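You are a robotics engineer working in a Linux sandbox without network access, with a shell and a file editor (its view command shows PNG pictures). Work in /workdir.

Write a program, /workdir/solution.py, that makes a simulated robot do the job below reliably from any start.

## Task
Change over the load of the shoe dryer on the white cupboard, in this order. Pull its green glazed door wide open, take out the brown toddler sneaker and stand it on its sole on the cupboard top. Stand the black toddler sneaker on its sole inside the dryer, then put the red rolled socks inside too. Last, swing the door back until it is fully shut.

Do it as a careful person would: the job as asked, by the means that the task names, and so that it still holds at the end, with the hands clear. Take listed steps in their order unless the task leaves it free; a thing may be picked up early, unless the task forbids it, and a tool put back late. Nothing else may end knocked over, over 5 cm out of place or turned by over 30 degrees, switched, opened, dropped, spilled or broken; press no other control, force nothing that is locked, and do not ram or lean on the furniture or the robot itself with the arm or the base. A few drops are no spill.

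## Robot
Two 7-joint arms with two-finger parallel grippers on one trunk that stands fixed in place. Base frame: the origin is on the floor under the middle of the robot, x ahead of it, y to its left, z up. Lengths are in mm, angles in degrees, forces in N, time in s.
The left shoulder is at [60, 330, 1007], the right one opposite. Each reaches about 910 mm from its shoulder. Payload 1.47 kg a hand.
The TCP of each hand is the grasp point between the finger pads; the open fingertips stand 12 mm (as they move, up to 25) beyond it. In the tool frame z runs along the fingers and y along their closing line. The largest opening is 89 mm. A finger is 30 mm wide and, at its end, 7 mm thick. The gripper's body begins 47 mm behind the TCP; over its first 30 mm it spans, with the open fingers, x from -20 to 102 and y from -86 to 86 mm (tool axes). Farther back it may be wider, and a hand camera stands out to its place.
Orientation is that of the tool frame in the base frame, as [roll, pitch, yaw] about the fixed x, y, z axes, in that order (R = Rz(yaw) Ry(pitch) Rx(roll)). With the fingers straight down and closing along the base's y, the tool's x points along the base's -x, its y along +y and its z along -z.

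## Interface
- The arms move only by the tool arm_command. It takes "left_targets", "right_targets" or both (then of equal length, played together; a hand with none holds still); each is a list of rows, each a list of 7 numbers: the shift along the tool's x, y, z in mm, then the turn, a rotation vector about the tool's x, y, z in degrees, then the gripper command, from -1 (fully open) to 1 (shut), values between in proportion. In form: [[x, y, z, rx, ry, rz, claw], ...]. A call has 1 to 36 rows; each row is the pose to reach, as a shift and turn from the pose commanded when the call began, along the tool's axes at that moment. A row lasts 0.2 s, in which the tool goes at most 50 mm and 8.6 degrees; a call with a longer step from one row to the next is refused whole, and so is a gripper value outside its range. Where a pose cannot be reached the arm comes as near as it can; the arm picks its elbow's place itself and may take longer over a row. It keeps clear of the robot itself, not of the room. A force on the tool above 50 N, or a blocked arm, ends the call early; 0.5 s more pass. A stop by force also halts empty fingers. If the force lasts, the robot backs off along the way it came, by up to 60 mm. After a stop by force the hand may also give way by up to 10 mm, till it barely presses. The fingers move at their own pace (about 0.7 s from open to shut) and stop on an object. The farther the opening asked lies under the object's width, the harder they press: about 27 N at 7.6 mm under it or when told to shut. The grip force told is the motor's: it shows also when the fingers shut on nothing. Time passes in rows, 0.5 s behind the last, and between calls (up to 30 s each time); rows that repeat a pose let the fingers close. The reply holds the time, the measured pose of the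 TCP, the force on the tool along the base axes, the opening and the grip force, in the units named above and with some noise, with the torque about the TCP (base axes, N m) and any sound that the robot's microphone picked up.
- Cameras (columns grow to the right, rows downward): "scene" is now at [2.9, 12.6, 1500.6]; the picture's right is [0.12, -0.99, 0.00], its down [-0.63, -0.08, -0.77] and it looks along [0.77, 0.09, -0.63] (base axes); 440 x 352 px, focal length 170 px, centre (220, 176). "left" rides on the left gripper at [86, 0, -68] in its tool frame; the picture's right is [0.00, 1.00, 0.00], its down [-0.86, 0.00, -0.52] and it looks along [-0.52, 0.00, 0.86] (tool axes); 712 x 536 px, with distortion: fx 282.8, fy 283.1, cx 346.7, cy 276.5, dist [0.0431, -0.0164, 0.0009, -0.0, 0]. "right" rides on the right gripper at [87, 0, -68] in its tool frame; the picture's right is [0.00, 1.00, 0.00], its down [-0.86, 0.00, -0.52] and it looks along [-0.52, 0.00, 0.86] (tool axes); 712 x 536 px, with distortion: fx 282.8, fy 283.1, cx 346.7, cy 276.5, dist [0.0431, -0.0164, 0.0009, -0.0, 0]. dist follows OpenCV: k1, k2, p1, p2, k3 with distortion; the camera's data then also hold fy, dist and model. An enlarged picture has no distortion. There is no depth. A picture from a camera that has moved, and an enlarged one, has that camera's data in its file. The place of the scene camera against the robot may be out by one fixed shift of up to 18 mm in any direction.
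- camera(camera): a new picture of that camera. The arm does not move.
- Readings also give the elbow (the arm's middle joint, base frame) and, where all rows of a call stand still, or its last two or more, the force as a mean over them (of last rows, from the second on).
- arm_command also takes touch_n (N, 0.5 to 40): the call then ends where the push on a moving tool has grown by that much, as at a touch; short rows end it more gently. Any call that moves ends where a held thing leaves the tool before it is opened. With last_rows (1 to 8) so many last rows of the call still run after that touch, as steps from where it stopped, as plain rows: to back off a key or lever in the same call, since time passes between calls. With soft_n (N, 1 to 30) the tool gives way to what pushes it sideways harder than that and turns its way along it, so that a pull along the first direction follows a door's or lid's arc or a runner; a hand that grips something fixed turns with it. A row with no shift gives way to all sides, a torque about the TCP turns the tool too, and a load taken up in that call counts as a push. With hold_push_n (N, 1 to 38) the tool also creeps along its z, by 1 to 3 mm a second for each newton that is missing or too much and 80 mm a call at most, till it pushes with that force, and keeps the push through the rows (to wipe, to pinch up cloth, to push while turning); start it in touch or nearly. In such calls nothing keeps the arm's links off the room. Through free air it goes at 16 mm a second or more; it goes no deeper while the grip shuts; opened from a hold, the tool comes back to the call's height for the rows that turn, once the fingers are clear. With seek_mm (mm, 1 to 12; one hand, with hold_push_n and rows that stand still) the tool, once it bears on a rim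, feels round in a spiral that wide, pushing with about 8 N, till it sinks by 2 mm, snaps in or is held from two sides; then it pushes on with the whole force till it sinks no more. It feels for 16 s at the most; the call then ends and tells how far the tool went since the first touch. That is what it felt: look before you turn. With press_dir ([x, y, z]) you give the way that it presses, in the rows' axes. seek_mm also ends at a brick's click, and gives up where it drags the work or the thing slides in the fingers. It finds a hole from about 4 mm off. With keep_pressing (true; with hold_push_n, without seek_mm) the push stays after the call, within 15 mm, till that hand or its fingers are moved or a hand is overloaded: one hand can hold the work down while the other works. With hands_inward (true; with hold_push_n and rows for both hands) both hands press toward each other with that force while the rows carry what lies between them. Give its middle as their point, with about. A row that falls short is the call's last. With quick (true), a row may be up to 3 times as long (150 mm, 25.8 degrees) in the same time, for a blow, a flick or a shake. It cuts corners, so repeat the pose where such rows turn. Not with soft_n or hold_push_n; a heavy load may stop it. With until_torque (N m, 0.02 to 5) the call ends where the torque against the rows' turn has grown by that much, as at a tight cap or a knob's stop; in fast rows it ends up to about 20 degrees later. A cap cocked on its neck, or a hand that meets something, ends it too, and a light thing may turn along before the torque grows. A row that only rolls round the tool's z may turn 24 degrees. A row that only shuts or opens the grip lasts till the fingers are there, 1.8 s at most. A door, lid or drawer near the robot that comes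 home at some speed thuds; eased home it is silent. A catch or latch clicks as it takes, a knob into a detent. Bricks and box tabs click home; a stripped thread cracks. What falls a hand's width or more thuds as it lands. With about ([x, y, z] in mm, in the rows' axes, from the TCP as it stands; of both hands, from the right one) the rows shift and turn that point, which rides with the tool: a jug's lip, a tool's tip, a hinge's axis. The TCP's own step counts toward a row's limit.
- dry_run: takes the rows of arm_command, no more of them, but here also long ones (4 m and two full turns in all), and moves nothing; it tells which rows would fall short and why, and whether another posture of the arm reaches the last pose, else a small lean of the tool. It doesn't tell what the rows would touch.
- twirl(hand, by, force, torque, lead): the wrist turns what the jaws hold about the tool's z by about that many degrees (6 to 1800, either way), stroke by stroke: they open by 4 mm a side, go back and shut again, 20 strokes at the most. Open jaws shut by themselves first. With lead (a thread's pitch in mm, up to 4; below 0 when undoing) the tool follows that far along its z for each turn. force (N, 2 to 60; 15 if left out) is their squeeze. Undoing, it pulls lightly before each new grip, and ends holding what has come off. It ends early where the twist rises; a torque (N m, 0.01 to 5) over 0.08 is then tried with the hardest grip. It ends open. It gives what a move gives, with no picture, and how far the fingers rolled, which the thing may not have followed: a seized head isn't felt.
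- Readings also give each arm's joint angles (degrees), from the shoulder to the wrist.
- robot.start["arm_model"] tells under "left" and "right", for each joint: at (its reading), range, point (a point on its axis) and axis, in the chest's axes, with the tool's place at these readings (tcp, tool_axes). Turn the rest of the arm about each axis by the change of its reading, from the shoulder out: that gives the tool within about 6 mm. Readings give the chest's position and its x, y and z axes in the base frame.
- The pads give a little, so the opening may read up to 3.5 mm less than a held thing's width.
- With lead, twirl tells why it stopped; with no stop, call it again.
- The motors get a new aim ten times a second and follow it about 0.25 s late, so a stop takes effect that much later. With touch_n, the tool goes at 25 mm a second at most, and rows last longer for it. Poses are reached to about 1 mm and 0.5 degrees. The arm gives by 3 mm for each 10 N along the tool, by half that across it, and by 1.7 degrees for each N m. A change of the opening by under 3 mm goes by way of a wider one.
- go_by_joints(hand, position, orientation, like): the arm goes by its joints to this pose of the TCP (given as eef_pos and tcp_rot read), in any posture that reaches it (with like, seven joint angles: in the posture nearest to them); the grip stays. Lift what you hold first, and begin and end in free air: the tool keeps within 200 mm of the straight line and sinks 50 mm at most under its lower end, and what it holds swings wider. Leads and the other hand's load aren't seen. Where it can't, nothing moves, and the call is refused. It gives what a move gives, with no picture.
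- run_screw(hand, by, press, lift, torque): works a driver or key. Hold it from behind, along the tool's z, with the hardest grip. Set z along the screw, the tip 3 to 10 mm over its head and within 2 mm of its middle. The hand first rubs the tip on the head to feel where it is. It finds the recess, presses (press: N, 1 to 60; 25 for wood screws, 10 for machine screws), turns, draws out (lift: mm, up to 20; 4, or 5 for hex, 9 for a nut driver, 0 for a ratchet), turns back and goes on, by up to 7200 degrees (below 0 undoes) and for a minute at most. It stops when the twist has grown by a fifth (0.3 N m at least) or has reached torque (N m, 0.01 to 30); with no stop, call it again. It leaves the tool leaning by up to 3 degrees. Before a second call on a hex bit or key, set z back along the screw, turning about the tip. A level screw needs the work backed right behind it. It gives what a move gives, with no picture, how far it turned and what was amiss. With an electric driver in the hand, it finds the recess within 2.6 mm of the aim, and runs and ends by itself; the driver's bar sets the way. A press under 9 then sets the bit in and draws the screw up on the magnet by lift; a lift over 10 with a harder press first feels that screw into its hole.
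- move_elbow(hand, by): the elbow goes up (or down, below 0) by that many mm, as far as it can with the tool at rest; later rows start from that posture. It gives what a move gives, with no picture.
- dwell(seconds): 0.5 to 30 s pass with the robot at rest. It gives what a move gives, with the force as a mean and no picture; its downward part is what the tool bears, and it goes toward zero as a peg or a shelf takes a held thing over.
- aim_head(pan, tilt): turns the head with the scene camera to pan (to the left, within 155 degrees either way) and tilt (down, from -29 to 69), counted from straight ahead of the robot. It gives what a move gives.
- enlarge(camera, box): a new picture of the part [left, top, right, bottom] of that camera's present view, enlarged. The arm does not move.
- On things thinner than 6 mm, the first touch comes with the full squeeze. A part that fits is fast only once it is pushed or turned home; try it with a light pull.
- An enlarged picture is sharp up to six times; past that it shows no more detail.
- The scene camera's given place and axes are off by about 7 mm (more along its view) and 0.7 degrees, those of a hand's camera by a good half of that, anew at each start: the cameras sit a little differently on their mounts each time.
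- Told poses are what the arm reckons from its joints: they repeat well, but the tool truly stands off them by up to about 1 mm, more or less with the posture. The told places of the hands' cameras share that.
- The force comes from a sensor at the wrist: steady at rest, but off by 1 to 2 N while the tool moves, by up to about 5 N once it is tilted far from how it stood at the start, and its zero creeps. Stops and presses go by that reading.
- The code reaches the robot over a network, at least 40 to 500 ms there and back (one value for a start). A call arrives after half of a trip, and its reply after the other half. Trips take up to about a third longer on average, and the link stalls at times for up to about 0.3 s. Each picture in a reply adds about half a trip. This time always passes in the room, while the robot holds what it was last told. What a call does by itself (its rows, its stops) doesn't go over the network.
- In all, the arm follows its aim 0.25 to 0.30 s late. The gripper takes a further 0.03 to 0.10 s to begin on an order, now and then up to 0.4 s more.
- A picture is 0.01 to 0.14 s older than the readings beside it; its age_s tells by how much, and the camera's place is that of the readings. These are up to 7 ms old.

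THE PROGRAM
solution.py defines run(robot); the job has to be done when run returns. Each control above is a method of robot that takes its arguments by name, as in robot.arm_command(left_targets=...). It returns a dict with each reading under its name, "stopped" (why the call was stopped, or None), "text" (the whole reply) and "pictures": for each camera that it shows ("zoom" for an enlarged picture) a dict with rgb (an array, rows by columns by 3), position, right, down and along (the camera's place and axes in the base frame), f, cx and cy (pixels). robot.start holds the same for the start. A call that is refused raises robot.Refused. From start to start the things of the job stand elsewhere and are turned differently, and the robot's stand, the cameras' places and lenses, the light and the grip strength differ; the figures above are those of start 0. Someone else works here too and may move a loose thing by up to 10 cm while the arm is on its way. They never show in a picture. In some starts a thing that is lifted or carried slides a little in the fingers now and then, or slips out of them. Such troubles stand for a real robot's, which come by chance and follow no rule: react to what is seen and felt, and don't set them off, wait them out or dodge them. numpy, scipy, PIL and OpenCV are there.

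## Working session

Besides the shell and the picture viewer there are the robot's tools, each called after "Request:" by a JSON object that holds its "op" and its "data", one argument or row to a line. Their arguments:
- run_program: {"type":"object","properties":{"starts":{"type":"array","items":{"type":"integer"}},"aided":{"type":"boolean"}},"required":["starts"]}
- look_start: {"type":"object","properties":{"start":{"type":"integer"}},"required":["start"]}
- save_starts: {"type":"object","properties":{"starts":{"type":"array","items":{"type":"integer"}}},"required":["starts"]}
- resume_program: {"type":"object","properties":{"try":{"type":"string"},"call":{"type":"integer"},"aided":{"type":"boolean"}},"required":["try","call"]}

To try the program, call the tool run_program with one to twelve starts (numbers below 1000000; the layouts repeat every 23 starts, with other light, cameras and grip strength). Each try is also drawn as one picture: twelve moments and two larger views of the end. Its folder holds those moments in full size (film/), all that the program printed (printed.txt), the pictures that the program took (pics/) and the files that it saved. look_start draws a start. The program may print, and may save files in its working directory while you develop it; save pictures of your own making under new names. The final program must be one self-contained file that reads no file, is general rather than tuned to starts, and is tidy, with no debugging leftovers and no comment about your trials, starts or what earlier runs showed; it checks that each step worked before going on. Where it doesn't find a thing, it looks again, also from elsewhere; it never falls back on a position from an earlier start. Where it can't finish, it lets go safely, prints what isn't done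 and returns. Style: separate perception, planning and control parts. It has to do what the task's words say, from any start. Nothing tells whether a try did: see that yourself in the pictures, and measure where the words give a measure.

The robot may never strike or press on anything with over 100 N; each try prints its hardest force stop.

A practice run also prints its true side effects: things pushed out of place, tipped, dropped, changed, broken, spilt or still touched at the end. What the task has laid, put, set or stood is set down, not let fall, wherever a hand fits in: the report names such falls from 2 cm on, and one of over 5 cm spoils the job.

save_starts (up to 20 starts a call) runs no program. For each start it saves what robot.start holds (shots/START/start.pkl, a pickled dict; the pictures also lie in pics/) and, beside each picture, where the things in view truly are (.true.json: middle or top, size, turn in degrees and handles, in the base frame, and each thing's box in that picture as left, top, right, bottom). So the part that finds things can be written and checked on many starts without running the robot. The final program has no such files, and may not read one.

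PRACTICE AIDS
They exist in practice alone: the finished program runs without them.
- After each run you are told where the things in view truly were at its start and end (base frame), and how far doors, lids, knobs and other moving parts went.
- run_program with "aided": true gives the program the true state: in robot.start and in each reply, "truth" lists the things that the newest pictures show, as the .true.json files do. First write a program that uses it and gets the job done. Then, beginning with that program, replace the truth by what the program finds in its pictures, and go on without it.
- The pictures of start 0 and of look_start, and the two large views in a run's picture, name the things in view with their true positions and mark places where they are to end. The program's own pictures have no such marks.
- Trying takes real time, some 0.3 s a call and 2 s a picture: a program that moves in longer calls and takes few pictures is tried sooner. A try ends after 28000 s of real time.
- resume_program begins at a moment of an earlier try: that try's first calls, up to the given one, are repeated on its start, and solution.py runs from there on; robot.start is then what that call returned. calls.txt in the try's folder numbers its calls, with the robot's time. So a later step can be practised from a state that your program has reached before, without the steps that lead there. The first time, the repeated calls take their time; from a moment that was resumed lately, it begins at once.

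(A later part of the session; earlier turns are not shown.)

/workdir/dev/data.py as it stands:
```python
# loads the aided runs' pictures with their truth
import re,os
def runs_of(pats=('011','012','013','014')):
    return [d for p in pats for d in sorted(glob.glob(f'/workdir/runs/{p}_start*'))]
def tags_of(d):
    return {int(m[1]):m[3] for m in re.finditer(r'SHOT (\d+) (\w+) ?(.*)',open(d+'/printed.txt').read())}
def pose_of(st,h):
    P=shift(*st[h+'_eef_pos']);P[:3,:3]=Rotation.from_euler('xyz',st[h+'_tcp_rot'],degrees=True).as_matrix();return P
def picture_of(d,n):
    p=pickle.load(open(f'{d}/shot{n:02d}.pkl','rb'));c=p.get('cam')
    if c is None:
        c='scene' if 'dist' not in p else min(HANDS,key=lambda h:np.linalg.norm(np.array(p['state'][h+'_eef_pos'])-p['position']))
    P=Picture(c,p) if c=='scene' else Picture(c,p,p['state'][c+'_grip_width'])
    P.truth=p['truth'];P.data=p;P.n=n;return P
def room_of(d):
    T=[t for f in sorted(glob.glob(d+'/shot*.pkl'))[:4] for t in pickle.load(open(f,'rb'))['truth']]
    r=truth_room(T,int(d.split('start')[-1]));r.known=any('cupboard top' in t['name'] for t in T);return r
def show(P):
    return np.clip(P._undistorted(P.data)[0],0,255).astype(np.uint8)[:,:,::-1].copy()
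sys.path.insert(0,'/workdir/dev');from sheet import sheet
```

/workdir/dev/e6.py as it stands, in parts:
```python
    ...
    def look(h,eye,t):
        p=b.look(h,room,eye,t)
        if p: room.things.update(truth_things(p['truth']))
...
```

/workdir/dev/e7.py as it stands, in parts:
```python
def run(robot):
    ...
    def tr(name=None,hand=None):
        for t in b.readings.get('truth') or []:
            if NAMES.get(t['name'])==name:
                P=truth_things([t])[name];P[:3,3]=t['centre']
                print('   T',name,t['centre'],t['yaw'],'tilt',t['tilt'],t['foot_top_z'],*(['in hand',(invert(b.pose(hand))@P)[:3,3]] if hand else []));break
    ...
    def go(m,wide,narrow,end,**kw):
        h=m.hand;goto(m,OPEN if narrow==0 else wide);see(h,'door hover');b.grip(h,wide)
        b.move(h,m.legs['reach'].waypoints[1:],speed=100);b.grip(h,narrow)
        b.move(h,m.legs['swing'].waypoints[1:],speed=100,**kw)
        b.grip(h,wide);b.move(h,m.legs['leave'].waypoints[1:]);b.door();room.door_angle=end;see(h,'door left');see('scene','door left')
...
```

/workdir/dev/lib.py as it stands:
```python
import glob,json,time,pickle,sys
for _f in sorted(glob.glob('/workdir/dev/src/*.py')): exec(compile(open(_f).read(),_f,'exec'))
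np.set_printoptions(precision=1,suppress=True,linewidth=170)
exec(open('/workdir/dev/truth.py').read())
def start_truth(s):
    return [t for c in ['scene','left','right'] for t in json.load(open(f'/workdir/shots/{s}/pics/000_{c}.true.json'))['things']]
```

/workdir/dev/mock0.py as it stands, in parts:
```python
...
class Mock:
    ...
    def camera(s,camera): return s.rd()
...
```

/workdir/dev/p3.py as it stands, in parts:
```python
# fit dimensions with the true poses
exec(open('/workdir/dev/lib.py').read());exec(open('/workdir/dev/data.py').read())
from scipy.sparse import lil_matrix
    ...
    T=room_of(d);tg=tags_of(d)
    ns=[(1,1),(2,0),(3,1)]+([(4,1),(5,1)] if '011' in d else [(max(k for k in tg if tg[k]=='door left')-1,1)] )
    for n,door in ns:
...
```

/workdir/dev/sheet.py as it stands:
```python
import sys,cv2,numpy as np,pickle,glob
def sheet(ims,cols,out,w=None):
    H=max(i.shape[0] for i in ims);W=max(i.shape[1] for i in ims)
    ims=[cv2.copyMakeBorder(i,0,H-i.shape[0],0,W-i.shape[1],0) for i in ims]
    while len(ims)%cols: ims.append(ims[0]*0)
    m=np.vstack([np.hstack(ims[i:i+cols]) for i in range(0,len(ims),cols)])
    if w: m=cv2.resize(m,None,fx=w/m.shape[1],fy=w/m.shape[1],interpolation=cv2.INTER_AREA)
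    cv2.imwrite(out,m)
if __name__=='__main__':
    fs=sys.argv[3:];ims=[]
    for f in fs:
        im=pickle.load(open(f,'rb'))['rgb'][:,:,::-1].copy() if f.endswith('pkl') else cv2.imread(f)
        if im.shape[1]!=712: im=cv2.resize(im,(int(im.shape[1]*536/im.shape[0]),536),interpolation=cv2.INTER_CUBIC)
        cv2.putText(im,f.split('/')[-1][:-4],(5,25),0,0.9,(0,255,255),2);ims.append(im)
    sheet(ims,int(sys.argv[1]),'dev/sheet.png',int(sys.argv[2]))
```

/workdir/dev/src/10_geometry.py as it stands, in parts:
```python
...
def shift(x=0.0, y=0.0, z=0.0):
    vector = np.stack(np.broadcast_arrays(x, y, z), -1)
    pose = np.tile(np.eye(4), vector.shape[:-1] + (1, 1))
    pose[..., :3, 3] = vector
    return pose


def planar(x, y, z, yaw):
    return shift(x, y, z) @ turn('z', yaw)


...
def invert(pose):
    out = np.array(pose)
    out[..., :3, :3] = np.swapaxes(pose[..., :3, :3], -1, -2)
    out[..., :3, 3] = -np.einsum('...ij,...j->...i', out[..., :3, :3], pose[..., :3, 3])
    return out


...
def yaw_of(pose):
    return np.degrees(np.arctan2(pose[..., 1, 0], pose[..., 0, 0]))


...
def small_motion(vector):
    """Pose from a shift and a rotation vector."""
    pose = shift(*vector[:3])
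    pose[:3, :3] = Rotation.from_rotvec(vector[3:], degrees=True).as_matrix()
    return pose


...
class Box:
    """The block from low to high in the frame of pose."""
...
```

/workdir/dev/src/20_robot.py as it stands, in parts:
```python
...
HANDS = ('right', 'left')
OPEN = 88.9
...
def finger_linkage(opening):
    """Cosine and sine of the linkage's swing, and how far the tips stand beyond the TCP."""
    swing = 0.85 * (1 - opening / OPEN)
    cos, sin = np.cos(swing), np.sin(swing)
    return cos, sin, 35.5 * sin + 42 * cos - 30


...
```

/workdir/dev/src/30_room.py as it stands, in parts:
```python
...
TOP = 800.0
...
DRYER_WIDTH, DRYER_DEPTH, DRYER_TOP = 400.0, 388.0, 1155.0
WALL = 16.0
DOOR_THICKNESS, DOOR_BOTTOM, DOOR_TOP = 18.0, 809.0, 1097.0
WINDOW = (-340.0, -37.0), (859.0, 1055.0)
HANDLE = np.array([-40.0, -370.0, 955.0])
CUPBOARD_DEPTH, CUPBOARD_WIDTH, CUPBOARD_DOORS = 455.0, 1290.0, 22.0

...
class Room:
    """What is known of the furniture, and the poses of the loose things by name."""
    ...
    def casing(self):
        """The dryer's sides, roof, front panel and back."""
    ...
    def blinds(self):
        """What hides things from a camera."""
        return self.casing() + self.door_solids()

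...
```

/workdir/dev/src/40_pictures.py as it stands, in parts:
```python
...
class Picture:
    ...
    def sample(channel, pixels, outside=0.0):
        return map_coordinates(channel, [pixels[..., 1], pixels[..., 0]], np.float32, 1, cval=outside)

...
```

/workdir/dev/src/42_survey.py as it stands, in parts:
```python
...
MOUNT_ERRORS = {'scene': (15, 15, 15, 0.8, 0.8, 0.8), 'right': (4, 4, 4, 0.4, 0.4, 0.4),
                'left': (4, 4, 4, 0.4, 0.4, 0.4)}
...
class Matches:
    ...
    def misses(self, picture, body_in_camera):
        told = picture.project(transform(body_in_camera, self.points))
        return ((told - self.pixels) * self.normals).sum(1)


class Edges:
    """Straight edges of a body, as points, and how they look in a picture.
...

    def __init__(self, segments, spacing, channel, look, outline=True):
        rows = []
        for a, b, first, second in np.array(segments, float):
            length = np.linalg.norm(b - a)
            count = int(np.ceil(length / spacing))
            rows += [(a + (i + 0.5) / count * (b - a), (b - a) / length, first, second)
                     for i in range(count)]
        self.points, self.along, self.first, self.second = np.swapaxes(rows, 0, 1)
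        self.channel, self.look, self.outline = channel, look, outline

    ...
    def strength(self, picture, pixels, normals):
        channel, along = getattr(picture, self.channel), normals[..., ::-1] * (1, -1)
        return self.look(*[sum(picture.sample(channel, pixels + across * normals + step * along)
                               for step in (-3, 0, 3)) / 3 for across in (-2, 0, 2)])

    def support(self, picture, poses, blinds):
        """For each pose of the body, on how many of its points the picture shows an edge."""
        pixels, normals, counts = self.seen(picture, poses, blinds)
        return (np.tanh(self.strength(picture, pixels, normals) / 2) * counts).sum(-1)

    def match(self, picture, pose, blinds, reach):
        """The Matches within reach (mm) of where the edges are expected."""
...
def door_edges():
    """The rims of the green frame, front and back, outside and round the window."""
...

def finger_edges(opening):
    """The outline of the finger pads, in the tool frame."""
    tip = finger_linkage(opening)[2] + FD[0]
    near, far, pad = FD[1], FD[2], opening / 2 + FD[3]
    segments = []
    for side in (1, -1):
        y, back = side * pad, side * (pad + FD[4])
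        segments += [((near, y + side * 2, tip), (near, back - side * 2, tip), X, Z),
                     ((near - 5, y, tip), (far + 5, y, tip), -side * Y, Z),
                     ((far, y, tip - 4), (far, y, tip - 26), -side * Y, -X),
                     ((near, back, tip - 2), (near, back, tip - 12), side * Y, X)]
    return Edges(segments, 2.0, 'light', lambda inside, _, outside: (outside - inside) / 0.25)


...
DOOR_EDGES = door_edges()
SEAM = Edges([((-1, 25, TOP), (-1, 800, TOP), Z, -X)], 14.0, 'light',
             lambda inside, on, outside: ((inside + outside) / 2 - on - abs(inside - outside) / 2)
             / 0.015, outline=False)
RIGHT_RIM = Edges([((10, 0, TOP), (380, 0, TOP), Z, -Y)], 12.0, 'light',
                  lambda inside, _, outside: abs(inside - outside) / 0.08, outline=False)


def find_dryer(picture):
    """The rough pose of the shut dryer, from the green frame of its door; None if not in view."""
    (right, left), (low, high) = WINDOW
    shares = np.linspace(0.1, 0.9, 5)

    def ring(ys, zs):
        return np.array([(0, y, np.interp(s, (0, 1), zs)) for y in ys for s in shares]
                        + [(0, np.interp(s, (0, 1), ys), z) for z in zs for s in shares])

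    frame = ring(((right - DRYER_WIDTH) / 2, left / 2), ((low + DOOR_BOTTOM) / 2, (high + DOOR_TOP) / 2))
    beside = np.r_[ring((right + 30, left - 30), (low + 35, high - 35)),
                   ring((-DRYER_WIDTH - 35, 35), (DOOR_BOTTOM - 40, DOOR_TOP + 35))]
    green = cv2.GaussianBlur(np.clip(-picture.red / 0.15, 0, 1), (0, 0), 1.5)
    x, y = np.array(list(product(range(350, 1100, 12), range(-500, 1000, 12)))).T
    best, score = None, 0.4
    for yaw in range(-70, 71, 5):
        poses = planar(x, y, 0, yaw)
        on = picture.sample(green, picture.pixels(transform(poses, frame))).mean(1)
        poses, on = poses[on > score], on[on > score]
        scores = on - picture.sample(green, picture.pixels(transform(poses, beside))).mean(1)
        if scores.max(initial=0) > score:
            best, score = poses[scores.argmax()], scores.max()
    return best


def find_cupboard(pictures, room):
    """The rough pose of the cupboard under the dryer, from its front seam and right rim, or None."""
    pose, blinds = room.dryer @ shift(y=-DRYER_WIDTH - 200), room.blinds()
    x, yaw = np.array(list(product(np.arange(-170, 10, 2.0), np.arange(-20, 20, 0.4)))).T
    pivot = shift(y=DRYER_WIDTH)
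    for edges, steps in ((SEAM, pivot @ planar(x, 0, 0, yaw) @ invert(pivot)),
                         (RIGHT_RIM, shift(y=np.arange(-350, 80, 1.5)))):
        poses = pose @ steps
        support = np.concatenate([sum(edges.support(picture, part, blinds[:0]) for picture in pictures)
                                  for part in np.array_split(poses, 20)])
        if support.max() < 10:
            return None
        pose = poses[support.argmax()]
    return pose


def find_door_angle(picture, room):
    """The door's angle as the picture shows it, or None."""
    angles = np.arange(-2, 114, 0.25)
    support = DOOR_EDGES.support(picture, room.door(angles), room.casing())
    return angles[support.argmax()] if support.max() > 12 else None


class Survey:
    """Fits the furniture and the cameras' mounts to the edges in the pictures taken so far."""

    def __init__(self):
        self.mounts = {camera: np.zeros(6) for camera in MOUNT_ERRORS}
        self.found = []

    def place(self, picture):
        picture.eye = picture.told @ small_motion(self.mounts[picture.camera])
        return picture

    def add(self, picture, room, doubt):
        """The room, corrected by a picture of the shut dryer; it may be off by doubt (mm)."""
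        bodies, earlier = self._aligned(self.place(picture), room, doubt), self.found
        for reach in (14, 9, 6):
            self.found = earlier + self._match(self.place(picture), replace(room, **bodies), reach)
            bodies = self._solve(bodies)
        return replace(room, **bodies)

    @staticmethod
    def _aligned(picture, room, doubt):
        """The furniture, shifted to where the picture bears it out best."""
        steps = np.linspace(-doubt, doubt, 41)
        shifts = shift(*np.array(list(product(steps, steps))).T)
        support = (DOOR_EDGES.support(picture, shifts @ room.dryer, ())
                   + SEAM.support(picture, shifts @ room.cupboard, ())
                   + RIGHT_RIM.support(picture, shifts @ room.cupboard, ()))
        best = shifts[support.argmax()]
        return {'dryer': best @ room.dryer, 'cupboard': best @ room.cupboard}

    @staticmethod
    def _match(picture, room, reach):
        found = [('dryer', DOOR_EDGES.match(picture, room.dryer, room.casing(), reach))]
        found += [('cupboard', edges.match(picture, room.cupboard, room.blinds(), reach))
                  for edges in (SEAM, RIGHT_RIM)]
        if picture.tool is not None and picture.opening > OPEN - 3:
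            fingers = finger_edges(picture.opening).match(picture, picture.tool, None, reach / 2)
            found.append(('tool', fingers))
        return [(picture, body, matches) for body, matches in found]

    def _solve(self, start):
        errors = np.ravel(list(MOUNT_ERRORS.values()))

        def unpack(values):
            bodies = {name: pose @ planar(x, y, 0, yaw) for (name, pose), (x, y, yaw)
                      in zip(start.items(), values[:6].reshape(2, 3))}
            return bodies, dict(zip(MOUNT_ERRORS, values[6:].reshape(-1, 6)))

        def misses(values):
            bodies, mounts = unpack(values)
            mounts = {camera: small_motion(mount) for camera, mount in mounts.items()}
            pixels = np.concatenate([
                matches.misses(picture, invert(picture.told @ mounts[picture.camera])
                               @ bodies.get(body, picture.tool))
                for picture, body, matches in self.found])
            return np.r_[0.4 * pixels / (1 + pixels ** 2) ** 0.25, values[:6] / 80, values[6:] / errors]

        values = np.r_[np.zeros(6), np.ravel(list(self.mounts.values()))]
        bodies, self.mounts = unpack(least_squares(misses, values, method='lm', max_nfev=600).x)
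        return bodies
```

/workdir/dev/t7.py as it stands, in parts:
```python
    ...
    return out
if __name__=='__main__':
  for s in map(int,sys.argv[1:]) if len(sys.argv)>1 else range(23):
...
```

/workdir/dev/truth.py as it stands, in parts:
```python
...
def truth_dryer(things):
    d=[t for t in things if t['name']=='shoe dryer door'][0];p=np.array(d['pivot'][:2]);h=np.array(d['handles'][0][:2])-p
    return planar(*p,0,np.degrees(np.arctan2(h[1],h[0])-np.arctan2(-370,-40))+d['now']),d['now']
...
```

```bash
cd /workdir; cat > dev/sub.py <<'E'
def sub(p,a,b):
    p='/workdir/dev/'+p;s=open(p).read();assert a in s,(p,a);open(p,'w').write(s.replace(a,b))
def cut(p,a,b,new):
    p='/workdir/dev/'+p;s=open(p).read();i=s.index(a);j=len(s) if b is None else s.index(b,i);open(p,'w').write(s[:i]+new+s[j:])
E
python3 - <<'E'
exec(open('dev/sub.py').read())
sub('src/30_room.py',"18.0, 809.0, 1097.0","18.0, 812.0, 1097.0")
sub('src/30_room.py',"WINDOW = (-340.0, -37.0), (859.0, 1055.0)","WINDOW = (-341.0, -35.0), (859.0, 1056.0)")
sub('src/30_room.py',"455.0, 1290.0","455.0, 1300.0")
cut('src/42_survey.py','def finger_edges','SEAM = ','''def finger_edges():
    """The outline of the open fingers' pads, in the tool frame."""
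    segments, tip, near, far = [], finger_linkage(OPEN)[2], 14.0, -15.0
    for side in (1, -1):
        y, back = side * OPEN / 2, side * (OPEN / 2 + 7.5)
        segments += [((near, y + side * 2, tip), (near, back - side * 2, tip), X, Z),
                     ((near - 5, y, tip), (far + 5, y, tip), -side * Y, Z),
                     ((far, y, tip - 4), (far, y, tip - 26), -side * Y, -X),
                     ((near, back, tip - 2), (near, back, tip - 12), side * Y, X)]
    return Edges(segments, 2.0, 'light', lambda inside, _, outside: (outside - inside) / 0.25)


DOOR_EDGES, FINGER_EDGES = door_edges(), finger_edges()
''')
cut('src/42_survey.py','def find_cupboard','def find_door_angle','''def find_cupboard(pictures, room):
    """The rough pose of the cupboard under the dryer, from its front seam and right rim, or None."""
    pose, pivot = room.dryer @ shift(y=-DRYER_WIDTH - 200), shift(y=DRYER_WIDTH)
    x, yaw = np.array(list(product(np.arange(-170, 20, 2.0), np.arange(-20, 20, 0.4)))).T
    for edges, steps in ((SEAM, pivot @ planar(x, 0, 0, yaw) @ invert(pivot)),
                         (RIGHT_RIM, shift(y=np.arange(-350, 80, 1.5)))):
        poses = pose @ steps
        support = np.concatenate([sum(edges.support(picture, part, ()) for picture in pictures)
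                                  for part in np.array_split(poses, 20)])
        if support.max() < 12:
            return None
        pose = poses[support.argmax()]
    return pose


''')
cut('src/42_survey.py','class Survey:','    def _solve','''class Survey:
    """Fits the furniture and the cameras' mounts to the edges in the pictures taken so far."""

    BODY_EDGES = {'dryer': [DOOR_EDGES], 'cupboard': [SEAM, RIGHT_RIM]}

    def __init__(self):
        self.mounts = {camera: np.zeros(6) for camera in MOUNT_ERRORS}
        self.bodies = {name: np.eye(4) for name in self.BODY_EDGES}
        self.found = []

    def place(self, picture):
        picture.eye = picture.told @ small_motion(self.mounts[picture.camera])
        return picture

    def calibrate(self, picture):
        """Correct the mount of a hand's camera by its open fingers, as long as that tells more."""
        known = sum(len(matches.points) for other, body, matches in self.found
                    if body == 'tool' and other.camera == picture.camera)
        if picture.camera in HANDS and picture.opening > OPEN - 1 and known < 120:
            self._fit(picture, 'tool', (7, 4, 2.5),
                      lambda reach: [FINGER_EDGES.match(picture, picture.tool, None, reach)])
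        return self.place(picture)

    def add(self, picture, body, guess, doubt, blinds):
        """Fit the shut dryer or the cupboard, which stands within doubt (mm) of the guess.

        Tells whether the picture bears the fit out; if not, the picture is left aside.
        """
        before, groups = (self.mounts, self.bodies, self.found), self.BODY_EDGES[body]
        steps = np.linspace(-doubt, doubt, 41)
        poses = shift(*np.array(list(product(steps, steps))).T) @ guess
        support = sum(edges.support(self.place(picture), poses, ()) for edges in groups)
        self.bodies = {**self.bodies, body: poses[support.argmax()]}
        fitted = self._fit(picture, body, (14, 9, 6), lambda reach: [
            edges.match(picture, self.bodies[body], blinds, reach) for edges in groups])
        relative = invert(self.place(picture).eye) @ self.bodies[body]
        if all((np.abs(matches.misses(picture, relative)) < 1.5).sum() > max(8, 0.45 * matches.sought)
               for matches in fitted):
            return True
        self.mounts, self.bodies, self.found = before
        return False

    def _fit(self, picture, body, reaches, match):
        earlier = self.found
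        for reach in reaches:
            self.place(picture)
            fitted = match(reach)
            self.found = earlier + [(picture, body, matches) for matches in fitted]
            self._solve()
        return fitted

''')
sub('src/42_survey.py',"def _solve(self, start):\n        errors = np.ravel(list(MOUNT_ERRORS.values()))","def _solve(self):\n        start, errors = self.bodies, np.ravel(list(MOUNT_ERRORS.values()))")
sub('src/42_survey.py',"        bodies, self.mounts = unpack(least_squares(misses, values, method='lm', max_nfev=600).x)\n        return bodies\n","        self.bodies, self.mounts = unpack(least_squares(misses, values, method='lm', max_nfev=600).x)\n")
E
cat > dev/p2.py <<'E'
exec(open('/workdir/dev/lib.py').read());exec(open('/workdir/dev/data.py').read())
def err(a,b):
    e=invert(b)@a;return np.r_[e[:2,3],yaw_of(e)]
def survey_of(d,log=lambda *a:0):
    T=room_of(d);t=time.time();S=Survey();D=find_dryer(picture_of(d,0))
    room=Room(D,D@shift(-110,-740));Pz=picture_of(d,1)
    def add(P,body,doubt,guess=None):
        nonlocal room
        S.calibrate(P);ok=S.add(P,body,getattr(room,body) if guess is None else guess,doubt,room.casing() if body=='dryer' else room.blinds())
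        room=replace(room,**{body:S.bodies[body]});log('    ',P.n,body,ok,err(S.bodies[body],getattr(T,body)),[(len(m.points),m.sought) for Q,b,m in S.found if Q is P])
    add(Pz,'dryer',40);F=picture_of(d,3);add(F,'dryer',45);top=S.calibrate(picture_of(d,2))
    C=find_cupboard([top,F,S.place(Pz)],room);log('    cup',err(C,T.cupboard));add(top,'cupboard',8,C)
    if '011' in d: add(picture_of(d,5),'dryer',12)
    log('    ',*S.mounts.values(),round(time.time()-t,1));return S,replace(room,**S.bodies),T
if __name__=='__main__':
  for d in runs_of():
    print(d);S,room,T=survey_of(d,print);out=[]
    for n,tag in tags_of(d).items():
        if tag in('door hover','door left'):
            P=S.calibrate(picture_of(d,n));a=find_door_angle(P,room);tr=[t['now'] for t in P.truth if t['name']=='shoe dryer door']
            out.append(f"{P.camera[0]}{a and round(float(a),1)}/{tr and tr[0]}")
    print('    ',*out)
E
export OMP_NUM_THREADS=1 OPENBLAS_NUM_THREADS=1; time python3 dev/p2.py
```

```text
/workdir/runs/011_start1
     1 dryer True [-1.7 -4.7  0.4] [(150, 150)]
     3 dryer True [-0.3  0.3  0.1] [(51, 56), (148, 157)]
    cup [-0.8  4.   0. ]
     2 cupboard True [0.6 0.5 0.1] [(46, 56), (46, 56), (33, 35), (23, 23)]
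     5 dryer True [ 0.6 -0.8  0.1] [(61, 61)]
     [-3.1 -7.6 -4.1 -0.4  0.3 -0.2] [ 2.2 -1.2  3.  -0.  -0.2  0.1] [0. 0. 0. 0. 0. 0.] 3.3
    
/workdir/runs/011_start3
     1 dryer True [  0.  -16.7  -0. ] [(160, 160)]
     3 dryer True [-0.1  0.4 -0.1] [(56, 56), (145, 157)]Traceback (most recent call last):
  File "/workdir/dev/p2.py", line 17, in <module>
    print(d);S,room,T=survey_of(d,print);out=[]
                      ~~~~~~~~~^^^^^^^^^
  File "/workdir/dev/p2.py", line 12, in survey_of
    C=find_cupboard([top,F,S.place(Pz)],room);log('    cup',err(C,T.cupboard));add(top,'cupboard',8,C)
                                                            ~~~^^^^^^^^^^^^^^
  File "/workdir/dev/p2.py", line 3, in err
    e=invert(b)@a;return np.r_[e[:2,3],yaw_of(e)]
      ~~~~~~~~~^~
ValueError: matmul: Input operand 1 does not have enough dimensions (has 0, gufunc core with signature (n?,k),(k,m?)->(n?,m?) requires 1)

real	0m7.037s
user	0m6.709s
sys	0m0.243s
```

```bash
cd /workdir; cat > dev/p1.py <<'E'
__name__='x';exec(open('/workdir/dev/p2.py').read())
for d in runs_of():
    T=room_of(d);e=invert(T.dryer@shift(y=-200))@T.cupboard;print(d[-12:],T.known,'cup origin rel',e[:2,3],yaw_of(e),'dryer front centre in cup frame',(invert(T.cupboard)@T.dryer@shift(y=-200))[:2,3])
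E
export OMP_NUM_THREADS=1 OPENBLAS_NUM_THREADS=1; python3 dev/p1.py;  python3 dev/sheet.py 3 1800 runs/011_start3/shot0[123].pkl
```

```text
s/011_start1 True cup origin rel [  60.9 -530.7] 8.127180143748296 dryer front centre in cup frame [ 14.7 534. ]
s/011_start3 True cup origin rel [ -10.4 -498.4] -4.630336806405985 dryer front centre in cup frame [-29.9 497.7]
s/011_start4 False cup origin rel [ -47.5 -518.4] -3.8611123060039234 dryer front centre in cup frame [ 12.5 520.5]
s/011_start9 True cup origin rel [ -27.1 -536.8] -0.4748730645896893 dryer front centre in cup frame [ 22.7 537. ]
/012_start10 False cup origin rel [ -37. -470.] 0.0 dryer front centre in cup frame [ 37. 470.]
/012_start12 True cup origin rel [ -37. -470.] 0.0 dryer front centre in cup frame [ 37. 470.]
/012_start13 True cup origin rel [  24.6 -515.7] 3.0900464361418707 dryer front centre in cup frame [  3.2 516.3]
s/012_start5 True cup origin rel [ -37. -470.] 0.0 dryer front centre in cup frame [ 37. 470.]
s/012_start7 True cup origin rel [ -37. -470.] 0.0 dryer front centre in cup frame [ 37. 470.]
s/012_start8 False cup origin rel [ -37. -470.] 0.0 dryer front centre in cup frame [ 37. 470.]
```

View /workdir/dev/sheet.png

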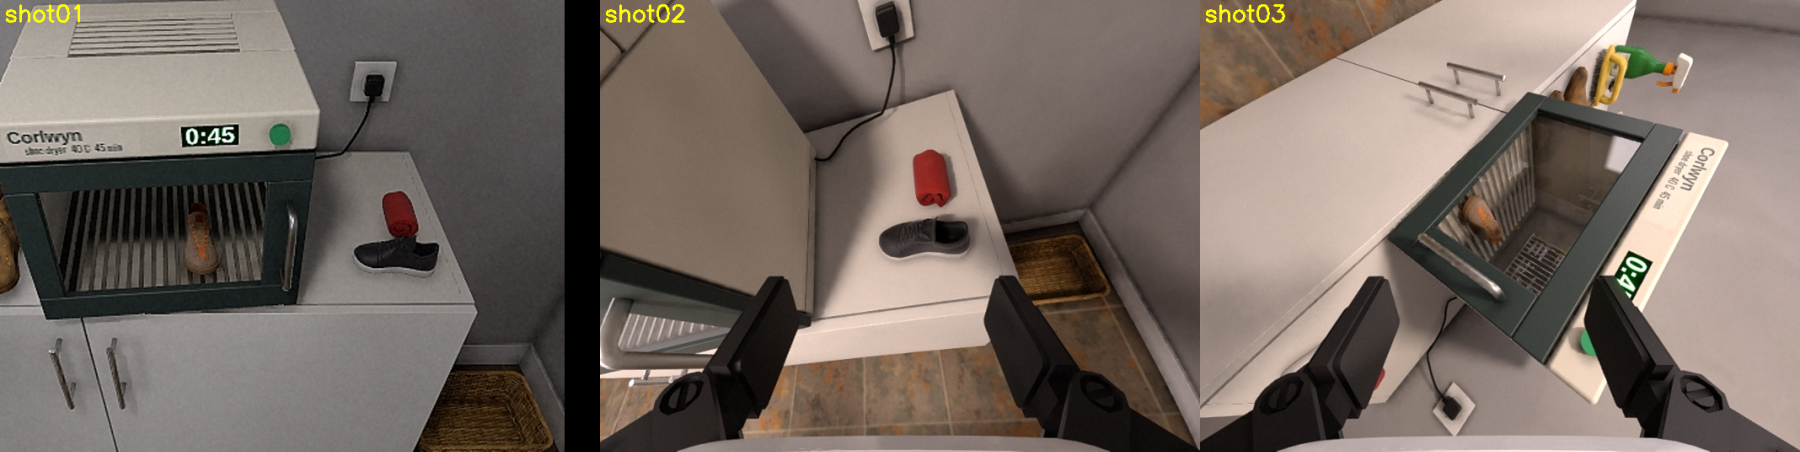

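```bash
cd /workdir; python3 - <<'E'
exec(open('dev/sub.py').read())
sub('src/42_survey.py',"np.arange(-170, 20, 2.0), np.arange(-20, 20, 0.4)))).T\n","np.arange(-150, 100, 2.0), np.arange(-20, 20, 0.5)))).T\n    blinds = [Box(room.dryer, (0, -DRYER_WIDTH, TOP), (DRYER_DEPTH, 0, DRYER_TOP))]\n")
sub('src/42_survey.py',"sum(edges.support(picture, part, ()) for","sum(edges.support(picture, part, blinds) for")
sub('p2.py',"find_cupboard([top,F,S.place(Pz)]","find_cupboard([top,S.place(Pz)]")
E
export OMP_NUM_THREADS=1 OPENBLAS_NUM_THREADS=1; time python3 dev/p2.py | cut -c1-150
```

```text
/workdir/runs/011_start1
     1 dryer True [-1.7 -4.7  0.4] [(150, 150)]
     3 dryer True [-0.3  0.3  0.1] [(51, 56), (148, 157)]
    cup [-0.8  4.   0. ]
     2 cupboard True [0.6 0.5 0.1] [(46, 56), (46, 56), (33, 35), (23, 23)]
     5 dryer True [ 0.6 -0.8  0.1] [(61, 61)]
     [-3.1 -7.6 -4.1 -0.4  0.3 -0.2] [ 2.2 -1.2  3.  -0.  -0.2  0.1] [0. 0. 0. 0. 0. 0.] 3.6
    
/workdir/runs/011_start3
     1 dryer True [  0.  -16.7  -0. ] [(160, 160)]
     3 dryer True [-0.1  0.4 -0.1] [(56, 56), (145, 157)]
    cup [-0.2  0.9  0. ]
     2 cupboard True [ 1.  -0.9  0.1] [(56, 56), (56, 56), (17, 17), (30, 30)]
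     5 dryer True [ 1.9 -0.4 -0.4] [(88, 116)]
     [-13.2  -1.1  -1.5  -1.   -0.   -0.1] [ 0.4  1.9  4.2 -0.2 -0.   0.2] [ 3.2 -4.3 -0.2  0.3  0.4 -0.1] 3.6
    
/workdir/runs/011_start4
     1 dryer True [-23.   -6.1  -0.1] [(162, 162)]
     3 dryer True [-1.2  0.8  0.3] [(56, 56), (86, 95)]
    cup [ 0.1 -1.7  0.2]
     2 cupboard True [0.6 0.5 0.2] [(52, 56), (52, 56), (27, 29), (30, 30)]
     5 dryer True [-0.7  0.4 -0.3] [(100, 119)]
     [ -4.3 -13.2  12.9  -0.3  -0.2   0.1] [ 1.1  2.1 -6.1  0.1 -0.4  0.1] [-1.2 -1.1  4.2  0.1  0.1 -0.1] 3.6
    
/workdir/runs/011_start9
     1 dryer True [-19.4  -9.7   0.4] [(159, 162)]
     3 dryer True [-2.1  0.3  0.1] [(56, 56), (122, 134)]
    cup [-0.5  0.1  0.1]
     2 cupboard True [ 1.7  0.9 -0. ] [(56, 56), (56, 56), (23, 26), (19, 19)]
     5 dryer True [-1.6  0.4 -0.2] [(104, 120)]
     [ -6.8 -13.    8.3  -0.5   0.1   0. ] [ 0.1 -3.  -1.   0.   0.  -0.1] [-3.2  0.4 -1.3 -0.1  0.1  0.1] 3.5
    
/workdir/runs/012_start10
     1 dryer True [ 7.3 -4.2  0. ] [(139, 142)]
     3 dryer True [-2.7  0.2  0.1] [(56, 56), (78, 80)]
    cup [-8.4  3.6 -0.4]
     2 cupboard True [ 1.2 -0.2  0.1] [(56, 56), (56, 56), (24, 24), (31, 31)]
     [ -3.7  -1.6 -12.3  -0.4  -0.1  -0.1] [-2.   0.7  3.1  0.5  0.   0.2] [0. 0. 0. 0. 0. 0.] 2.8
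     r0.0/0.0 r34.5/34.9 s34.8/34.9 l33.8/34.9 l104.0/105.5 s108.0/105.5 l104.0/105.5 l31.5/33.2 s33.5/33.2 r33.8/33.2 r0.0/0.0 s-0.2/0.0
/workdir/runs/012_start12
     1 dryer True [-7.3  2.5 -0.1] [(157, 162)]
     3 dryer True [-3.7  1.   0. ] [(56, 56), (81, 81)]
    cup [-8.4  1.5 -0.5]
     2 cupboard True [ 1.7  1.2 -0. ] [(55, 56), (55, 56), (24, 24), (31, 31)]
     [  1.1 -10.2  -7.1  -0.5   0.1  -0.1] [-0.7  1.9  1.6  0.5 -0.1 -0.2] [0. 0. 0. 0. 0. 0.] 3.1
     r0.0/0.0 r35.0/35.1 s35.0/35.1 l35.0/35.1 l105.5/104.8 s106.8/104.8 l104.5/104.8 l33.2/33.1 s33.8/33.1 r33.2/33.1 r0.0/0.0 s-0.5/0.0
/workdir/runs/012_start13
     1 dryer True [ 13.  -11.    0.5] [(126, 132)]
     3 dryer True [ 2.8 -1.3 -0.3] [(56, 56), (112, 128)]Traceback (most recent call last):
  File "/workdir/dev/p2.py", line 17, in <module>
    print(d);S,room,T=survey_of(d,print);out=[]
                      ~~~~~~~~~^^^^^^^^^
  File "/workdir/dev/p2.py", line 12, in survey_of
    C=find_cupboard([top,S.place(Pz)],room);log('    cup',err(C,T.cupboard));add(top,'cupboard',8,C)
                                                          ~~~^^^^^^^^^^^^^^
  File "/workdir/dev/p2.py", line 3, in err
    e=invert(b)@a;return np.r_[e[:2,3],yaw_of(e)]
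      ~~~~~~~~~^~
ValueError: matmul: Input operand 1 does not have enough dimensions (has 0, gufunc core with signature (n?,k),(k,m?)->(n?,m?) requires 1)

real	0m29.046s
user	0m27.128s
sys	0m0.792s
```

```bash
cd /workdir; cat > dev/p1.py <<'E'
__name__='x';exec(open('/workdir/dev/p2.py').read())
for d in runs_of():
    T=room_of(d);S=Survey();top=S.calibrate(picture_of(d,2));out=[]
    for edges,steps in((SEAM,shift(x=np.arange(-40,41,2.))),(RIGHT_RIM,shift(y=np.arange(-40,41,2.)))):
        out.append(edges.support(top,T.cupboard@steps,T.blinds()).round().astype(int))
    print(d[-12:],*out[0]);print('            ',*out[1])
E
export OMP_NUM_THREADS=1 OPENBLAS_NUM_THREADS=1; python3 dev/p1.py
```

```text
s/011_start1 -12 -11 -7 -7 -11 -12 -12 -12 -9 -7 -14 -37 -39 -25 -17 -11 -13 -22 -37 -37 -33 32 -33 -32 -29 -8 -6 -6 -6 -7 -8 -10 -11 -10 -11 -13 -14 -14 -14 -15 -14
             2 1 2 2 3 3 4 4 6 9 11 13 14 14 10 14 22 22 23 24 16 7 7 7 9 11 10 9 12 11 9 7 6 5 5 5 5 6 7 8 9
s/011_start3 -1 -1 -1 -1 -1 -1 -1 -2 -2 -2 -5 -15 -13 -3 -3 -3 -6 -11 -17 -17 15 -3 -17 -16 -3 -3 -3 -4 -4 -4 -4 -3 -4 -4 -4 -4 -4 -6 -5 -6 -6
             10 10 11 13 12 12 14 16 15 15 13 14 14 12 10 10 9 7 28 30 30 30 24 7 2 2 3 6 7 3 6 7 5 4 3 3 4 4 4 5 8
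s/011_start4 -3 -19 -25 -25 -18 -13 -9 -7 -10 -13 -21 -24 -11 -4 -5 -9 -18 -26 -27 -7 11 -25 -21 -5 -2 -2 -2 -2 -1 -2 -3 -3 -3 -3 -5 -3 -4 -4 -5 -6 -6
             8 9 9 10 11 13 13 14 13 13 14 17 17 17 17 15 13 11 24 31 30 30 27 12 3 1 2 5 7 4 3 6 4 2 1 1 1 1 2 2 3
s/011_start9 -12 -29 -30 -27 -17 -8 -14 -15 -11 -15 -16 -23 -34 -19 -8 -7 -8 -14 -24 -29 -29 22 -19 -24 -12 -6 -7 -8 -9 -7 -8 -10 -8 -12 -7 -6 -5 -7 -6 -6 -4
             3 3 3 3 3 4 4 5 6 6 8 9 11 11 12 13 13 13 4 17 18 18 18 12 2 1 1 3 5 3 2 5 4 2 1 2 1 1 1 2 1
/012_start10 -15 -11 -15 -9 -9 -9 -12 -14 0 -18 -30 -30 -28 -7 -3 -5 -10 -23 -24 2 11 -24 -23 -2 -1 -1 -2 -2 -2 -2 -3 -3 -3 -3 -4 -5 -7 -7 -8 -8 -2
             4 5 6 7 9 9 12 12 12 13 15 16 15 16 14 14 13 9 17 31 31 31 28 10 1 1 1 3 10 5 7 10 4 1 1 2 4 5 5 6 7
/012_start12 -18 -16 -15 -17 -12 -12 -16 -15 -13 -2 -30 -30 -30 -12 -6 -3 -7 -18 -24 -24 24 -24 -24 -8 -2 -3 -4 -5 -5 -6 -8 -8 -8 -8 -8 -9 -9 -10 -11 -11 -5
             6 7 7 9 10 11 12 11 13 13 13 15 15 15 13 12 11 10 14 31 31 31 30 9 1 1 1 3 9 6 6 11 5 1 1 1 1 1 1 1 1
/012_start13 -18 -16 -18 -20 -17 -11 -15 -14 -13 -11 -15 -27 -30 -16 -9 -12 -13 -18 -29 -25 -21 21 -21 -21 -19 -5 -4 -4 -4 -6 -5 -5 -5 -5 -6 -6 -7 -6 -5 -5 -6
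             6 7 7 7 8 8 8 10 12 12 14 14 15 17 18 18 19 15 25 31 31 31 30 16 2 2 3 5 8 5 7 10 8 6 6 6 6 5 5 5 5
s/012_start5 -14 -16 -14 -16 -17 -15 -13 -12 -12 -11 -29 -28 -25 -19 -2 -3 -7 -16 -23 -24 24 -24 -24 -16 -3 -2 -2 -3 -3 -4 -5 -6 -7 -8 -8 -9 -11 -11 -13 -13 -6
             7 8 8 9 11 12 12 13 14 15 14 15 14 14 12 12 10 9 25 31 31 31 29 10 2 1 2 4 7 4 6 9 5 2 1 1 1 2 2 3 4
s/012_start7 -14 -13 -13 -10 -9 -10 -10 -13 -9 0 -30 -31 -31 -28 -9 -3 -7 -14 -24 -24 20 -10 -24 -22 -2 -2 -2 -3 -3 -2 -2 -3 -4 -3 -4 -5 -6 -6 -8 -8 -2
             8 9 10 11 10 12 12 13 15 15 15 15 14 12 9 7 6 24 31 31 31 29 11 2 1 2 4 9 7 8 11 8 5 4 4 5 5 6 5 4 3
s/012_start8 -15 -16 -11 -14 -9 -8 -11 -13 -15 -4 -3 -30 -30 -25 -2 -3 -5 -9 -23 -24 -12 24 -24 -24 -2 -1 -2 -3 -3 -2 -2 -3 -4 -3 -3 -4 -5 -6 -6 -8 -2
             6 6 7 9 8 12 11 13 13 14 15 16 16 15 15 14 12 11 22 28 28 27 17 5 6 7 8 11 12 8 13 11 7 7 5 5 5 4 5 5 4
```

```bash
cd /workdir; python3 - <<'E'
exec(open('dev/sub.py').read())
f='src/42_survey.py'
sub(f,"channel, look, outline=True):","channel, look, spread=2, outline=True):")
sub(f,"self.channel, self.look, self.outline = channel, look, outline","self.channel, self.look, self.spread, self.outline = channel, look, spread, outline")
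sub(f,"        return self.look(*[sum(picture.sample(channel, pixels + across * normals + step * along)\n                               for step in (-3, 0, 3)) / 3 for across in (-2, 0, 2)])","        return self.look(*[sum(picture.sample(channel, pixels + across * normals + step * along)\n                               for step in (-3, 0, 3)) / 3\n                           for across in (-self.spread, 0, self.spread)])")
sub(f,"(np.tanh(self.strength(picture, pixels, normals) / 2) * counts).sum(-1)","(np.tanh(self.strength(picture, pixels, normals).clip(-0.5) / 2) * counts).sum(-1)")
cut(f,"SEAM = ","def find_dryer",'''SEAM = Edges([((-1, 25, TOP), (-1, 800, TOP), Z, -X)], 14.0, 'light',
             lambda inside, on, outside: (np.minimum(inside, outside) - on) / 0.025, 4, False)
RIGHT_RIM = Edges([((10, 0, TOP), (380, 0, TOP), Z, -Y)], 12.0, 'light',
                  lambda inside, _, outside: (inside - outside) / 0.08, 2, False)


''')
cut(f,"def find_cupboard","    pose, pivot",'''def find_cupboard(picture, room):
    """The rough pose of the cupboard under the dryer, from its front seam and right rim, or None."""
''')
sub(f,"""np.concatenate([sum(edges.support(picture, part, blinds) for picture in pictures)
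                                  for part in np.array_split(poses, 20)])
        if support.max() < 12:""","""np.concatenate([edges.support(picture, part, blinds)
                                  for part in np.array_split(poses, 20)])
        if support.max() < 8:""")
sub('p2.py',"find_cupboard([top,S.place(Pz)]","find_cupboard(top")
E
export OMP_NUM_THREADS=1 OPENBLAS_NUM_THREADS=1; python3 dev/p1.py | head -8; time python3 dev/p2.py | cut -c1-150 | grep -v "1 dryer"
```

```text
s/011_start1 -6 -5 -1 -1 -6 -7 -7 -7 -6 -4 -7 -10 -10 -10 -8 -9 -10 -10 -9 -9 30 33 28 -8 -8 -8 -5 -4 -4 -5 -5 -5 -5 -5 -6 -5 -5 -5 -5 -5 -5
             -1 0 1 0 0 -2 -3 -3 -3 -2 -2 -3 -3 -5 -5 14 22 22 23 24 15 2 0 -2 -3 -5 -4 0 3 3 0 -2 -2 -1 -1 -2 -2 -2 -2 -3 -2
s/011_start3 -1 -1 -1 -1 -1 -1 -1 -1 -2 -2 -4 -4 -4 -4 -3 -4 -4 -4 -4 -4 16 17 -4 -4 -4 -2 -2 -2 -2 -2 -2 -2 -2 -2 -2 -2 -3 -3 -3 -3 -3
             -2 -5 -4 -4 -5 -6 -4 -3 -5 -6 -4 -4 -5 -4 -2 -1 -2 0 28 30 30 30 24 6 0 -1 -2 -5 -6 -1 6 7 3 1 0 0 0 -1 -1 -2 -2
s/011_start4 1 -5 -6 -6 -6 -6 -5 -3 -4 -6 -7 -7 -7 -3 -5 -7 -7 -7 -4 22 19 -5 -5 -4 -3 -2 -2 -1 -1 -2 -3 -2 -1 -2 -2 -1 -2 -2 -2 -2 -2
             0 2 1 -2 -3 -1 -1 -3 -2 -1 -3 -6 -6 -2 -1 -4 -4 -1 24 31 30 30 27 11 1 -1 -2 -5 -6 -3 3 6 4 1 0 0 -1 -1 -1 0 0
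s/011_start9 0 -7 -8 -8 -7 -4 -6 -6 -5 -7 -8 -9 -9 -9 -7 -5 -7 -7 -7 -7 14 24 10 -6 -6 -5 -4 -4 -3 -4 -5 -4 -3 -4 -3 -3 -3 -3 -2 -3 0
             -2 -2 -2 -2 -2 -3 -3 -3 -3 -4 -5 -4 -4 -4 -4 -4 -3 -4 0 17 18 18 18 12 2 0 -1 -2 -4 -3 1 4 3 1 0 0 1 1 1 0 -1
/workdir/runs/011_start1
     3 dryer True [-0.3  0.3  0.1] [(51, 56), (148, 157)]
    cup [1.2 3.7 0. ]
     2 cupboard True [0.6 0.5 0.1] [(46, 56), (46, 56), (32, 35), (23, 23)]
     5 dryer True [ 0.6 -0.8  0.1] [(61, 61)]
     [-3.1 -7.6 -4.1 -0.4  0.3 -0.2] [ 2.2 -1.2  3.  -0.  -0.2  0.1] [0. 0. 0. 0. 0. 0.] 2.9
    
/workdir/runs/011_start3
     3 dryer True [-0.1  0.4 -0.1] [(56, 56), (145, 157)]
    cup [-0.5  1.2 -0.5]
     2 cupboard True [ 1.  -0.9  0.1] [(56, 56), (56, 56), (17, 17), (30, 30)]
     5 dryer True [ 1.9 -0.4 -0.4] [(88, 116)]
     [-13.2  -1.1  -1.5  -1.   -0.   -0.1] [ 0.4  1.9  4.2 -0.2 -0.   0.2] [ 3.2 -4.3 -0.2  0.3  0.4 -0.1] 3.3
    
/workdir/runs/011_start4
     3 dryer True [-1.2  0.8  0.3] [(56, 56), (86, 95)]
    cup [ 0.1 -1.7  0.2]
     2 cupboard True [0.7 0.3 0.2] [(52, 56), (52, 56), (24, 28), (30, 30)]
     5 dryer True [-0.7  0.3 -0.3] [(100, 119)]
     [ -4.3 -13.2  12.9  -0.3  -0.2   0.1] [ 1.1  2.1 -6.1  0.1 -0.4  0.1] [-1.2 -1.1  4.2  0.1  0.1 -0.1] 3.4
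    
/workdir/runs/011_start9
     3 dryer True [-2.1  0.3  0.1] [(56, 56), (122, 134)]
    cup [1.5 0.1 0.1]
     2 cupboard True [ 1.7  0.9 -0. ] [(56, 56), (56, 56), (23, 26), (19, 19)]
     5 dryer True [-1.6  0.4 -0.2] [(104, 120)]
     [ -6.8 -13.    8.3  -0.5   0.1   0. ] [ 0.1 -3.  -1.   0.   0.  -0.1] [-3.2  0.4 -1.3 -0.1  0.1  0.1] 3.1
    
/workdir/runs/012_start10
     3 dryer True [-2.7  0.2  0.1] [(56, 56), (78, 80)]
    cup [ 3.9 -3.8  1.1]
     2 cupboard True [ 1.2 -0.2  0.1] [(56, 56), (56, 56), (24, 24), (31, 31)]
     [ -3.7  -1.6 -12.3  -0.4  -0.1  -0.1] [-2.   0.7  3.1  0.5  0.   0.2] [0. 0. 0. 0. 0. 0.] 2.2
     r0.0/0.0 r34.5/34.9 s34.8/34.9 l33.8/34.9 l104.0/105.5 s108.2/105.5 l104.0/105.5 l31.5/33.2 s33.8/33.2 r33.0/33.2 r0.0/0.0 s-0.2/0.0
/workdir/runs/012_start12
     3 dryer True [-3.7  1.   0. ] [(56, 56), (81, 81)]
    cup [ 5.9 -1.4  1. ]
     2 cupboard True [ 1.7  1.2 -0. ] [(55, 56), (55, 56), (24, 24), (31, 31)]
     [  1.1 -10.2  -7.1  -0.5   0.1  -0.1] [-0.7  1.9  1.6  0.5 -0.1 -0.2] [0. 0. 0. 0. 0. 0.] 2.6
     r0.0/0.0 r35.0/35.1 s35.0/35.1 l35.0/35.1 l105.5/104.8 s106.8/104.8 l104.2/104.8 l33.2/33.1 s33.8/33.1 r33.2/33.1 r-0.2/0.0 s-0.5/0.0
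/workdir/runs/012_start13
     3 dryer True [ 2.8 -1.3 -0.3] [(56, 56), (112, 128)]
    cup [-78.    6.2  -1.4]
     2 cupboard True [-73.9   2.7  -0.9] [(54, 56), (54, 56), (29, 42), (30, 31)]
     [ -9.8  -5.3 -11.   -0.   -0.2   0.3] [0.  4.5 4.2 0.1 0.2 0.3] [0. 0. 0. 0. 0. 0.] 2.4
     r0.0/0.0 r35.0/35.1 s34.5/35.1 l35.5/35.1 l103.8/104.0 s105.0/104.0 l104.0/104.0 l35.0/34.4 s33.5/34.4 r34.2/34.4 r0.0/0.0 s3.8/0.0
/workdir/runs/012_start5
     3 dryer True [ 4.6  2.2 -0.6] [(56, 56), (100, 107)]
    cup [-2.   1.7 -0.6]
     2 cupboard True [ 0.5 -0.1  0. ] [(56, 56), (56, 56), (24, 24), (31, 31)]
     [-20.6 -11.6   3.4  -0.6  -0.6   0.2] [ 2.2 -3.  -0.3  0.1  0.   0. ] [-0.9 -3.2 -0.6  0.   0.2  0.2] 2.5
     l0.0/0.0 l34.2/35.2 s35.2/35.2 l35.5/35.2 l103.8/105.2 s108.2/105.2 l103.8/105.2 l34.8/34.6 s34.8/34.6 r35.8/34.6 r0.8/0.0 s2.2/0.0
/workdir/runs/012_start7
     3 dryer True [-6.4 -0.7  0.6] [(56, 56), (82, 82)]
    cup [ 3.1 -3.5  0.6]
     2 cupboard True [ 2.6 -2.1  0.1] [(55, 56), (55, 56), (24, 24), (31, 31)]
     [-11.8  -6.9  -1.5  -0.2  -0.5   0.1] [ 0.7  2.6 -1.2  0.4  0.   0. ] [0. 0. 0. 0. 0. 0.] 2.7
     r0.0/0.0 r34.8/34.9 s110.2/34.9 l35.0/34.9 l106.5/105.3 s110.0/105.3 l106.5/105.3 l34.5/34.5 s35.5/34.5 r34.8/34.5 r0.0/0.0 s3.8/0.0
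/workdir/runs/012_start8
     3 dryer True [-4.1 -0.6  0.2] [(56, 56), (80, 81)]
    cup [ 8.  -4.6  1.2]
     2 cupboard True [ 2.9 -0.4  0. ] [(56, 56), (56, 56), (24, 24), (26, 31)]
     [-13.   -2.9  -5.8  -0.8  -0.5  -0. ] [-1.7  1.1  1.1  0.4 -0.   0.1] [0. 0. 0. 0. 0. 0.] 2.6
     r0.0/0.0 r35.2/35.1 s35.2/35.1 l34.0/35.1 l104.8/104.9 s107.0/104.9 l104.8/104.9 l33.5/34.1 s34.2/34.1 r33.8/34.1 r-0.2/0.0 s2.0/0.0
real	0m42.375s
user	0m41.041s
sys	0m0.885s
```

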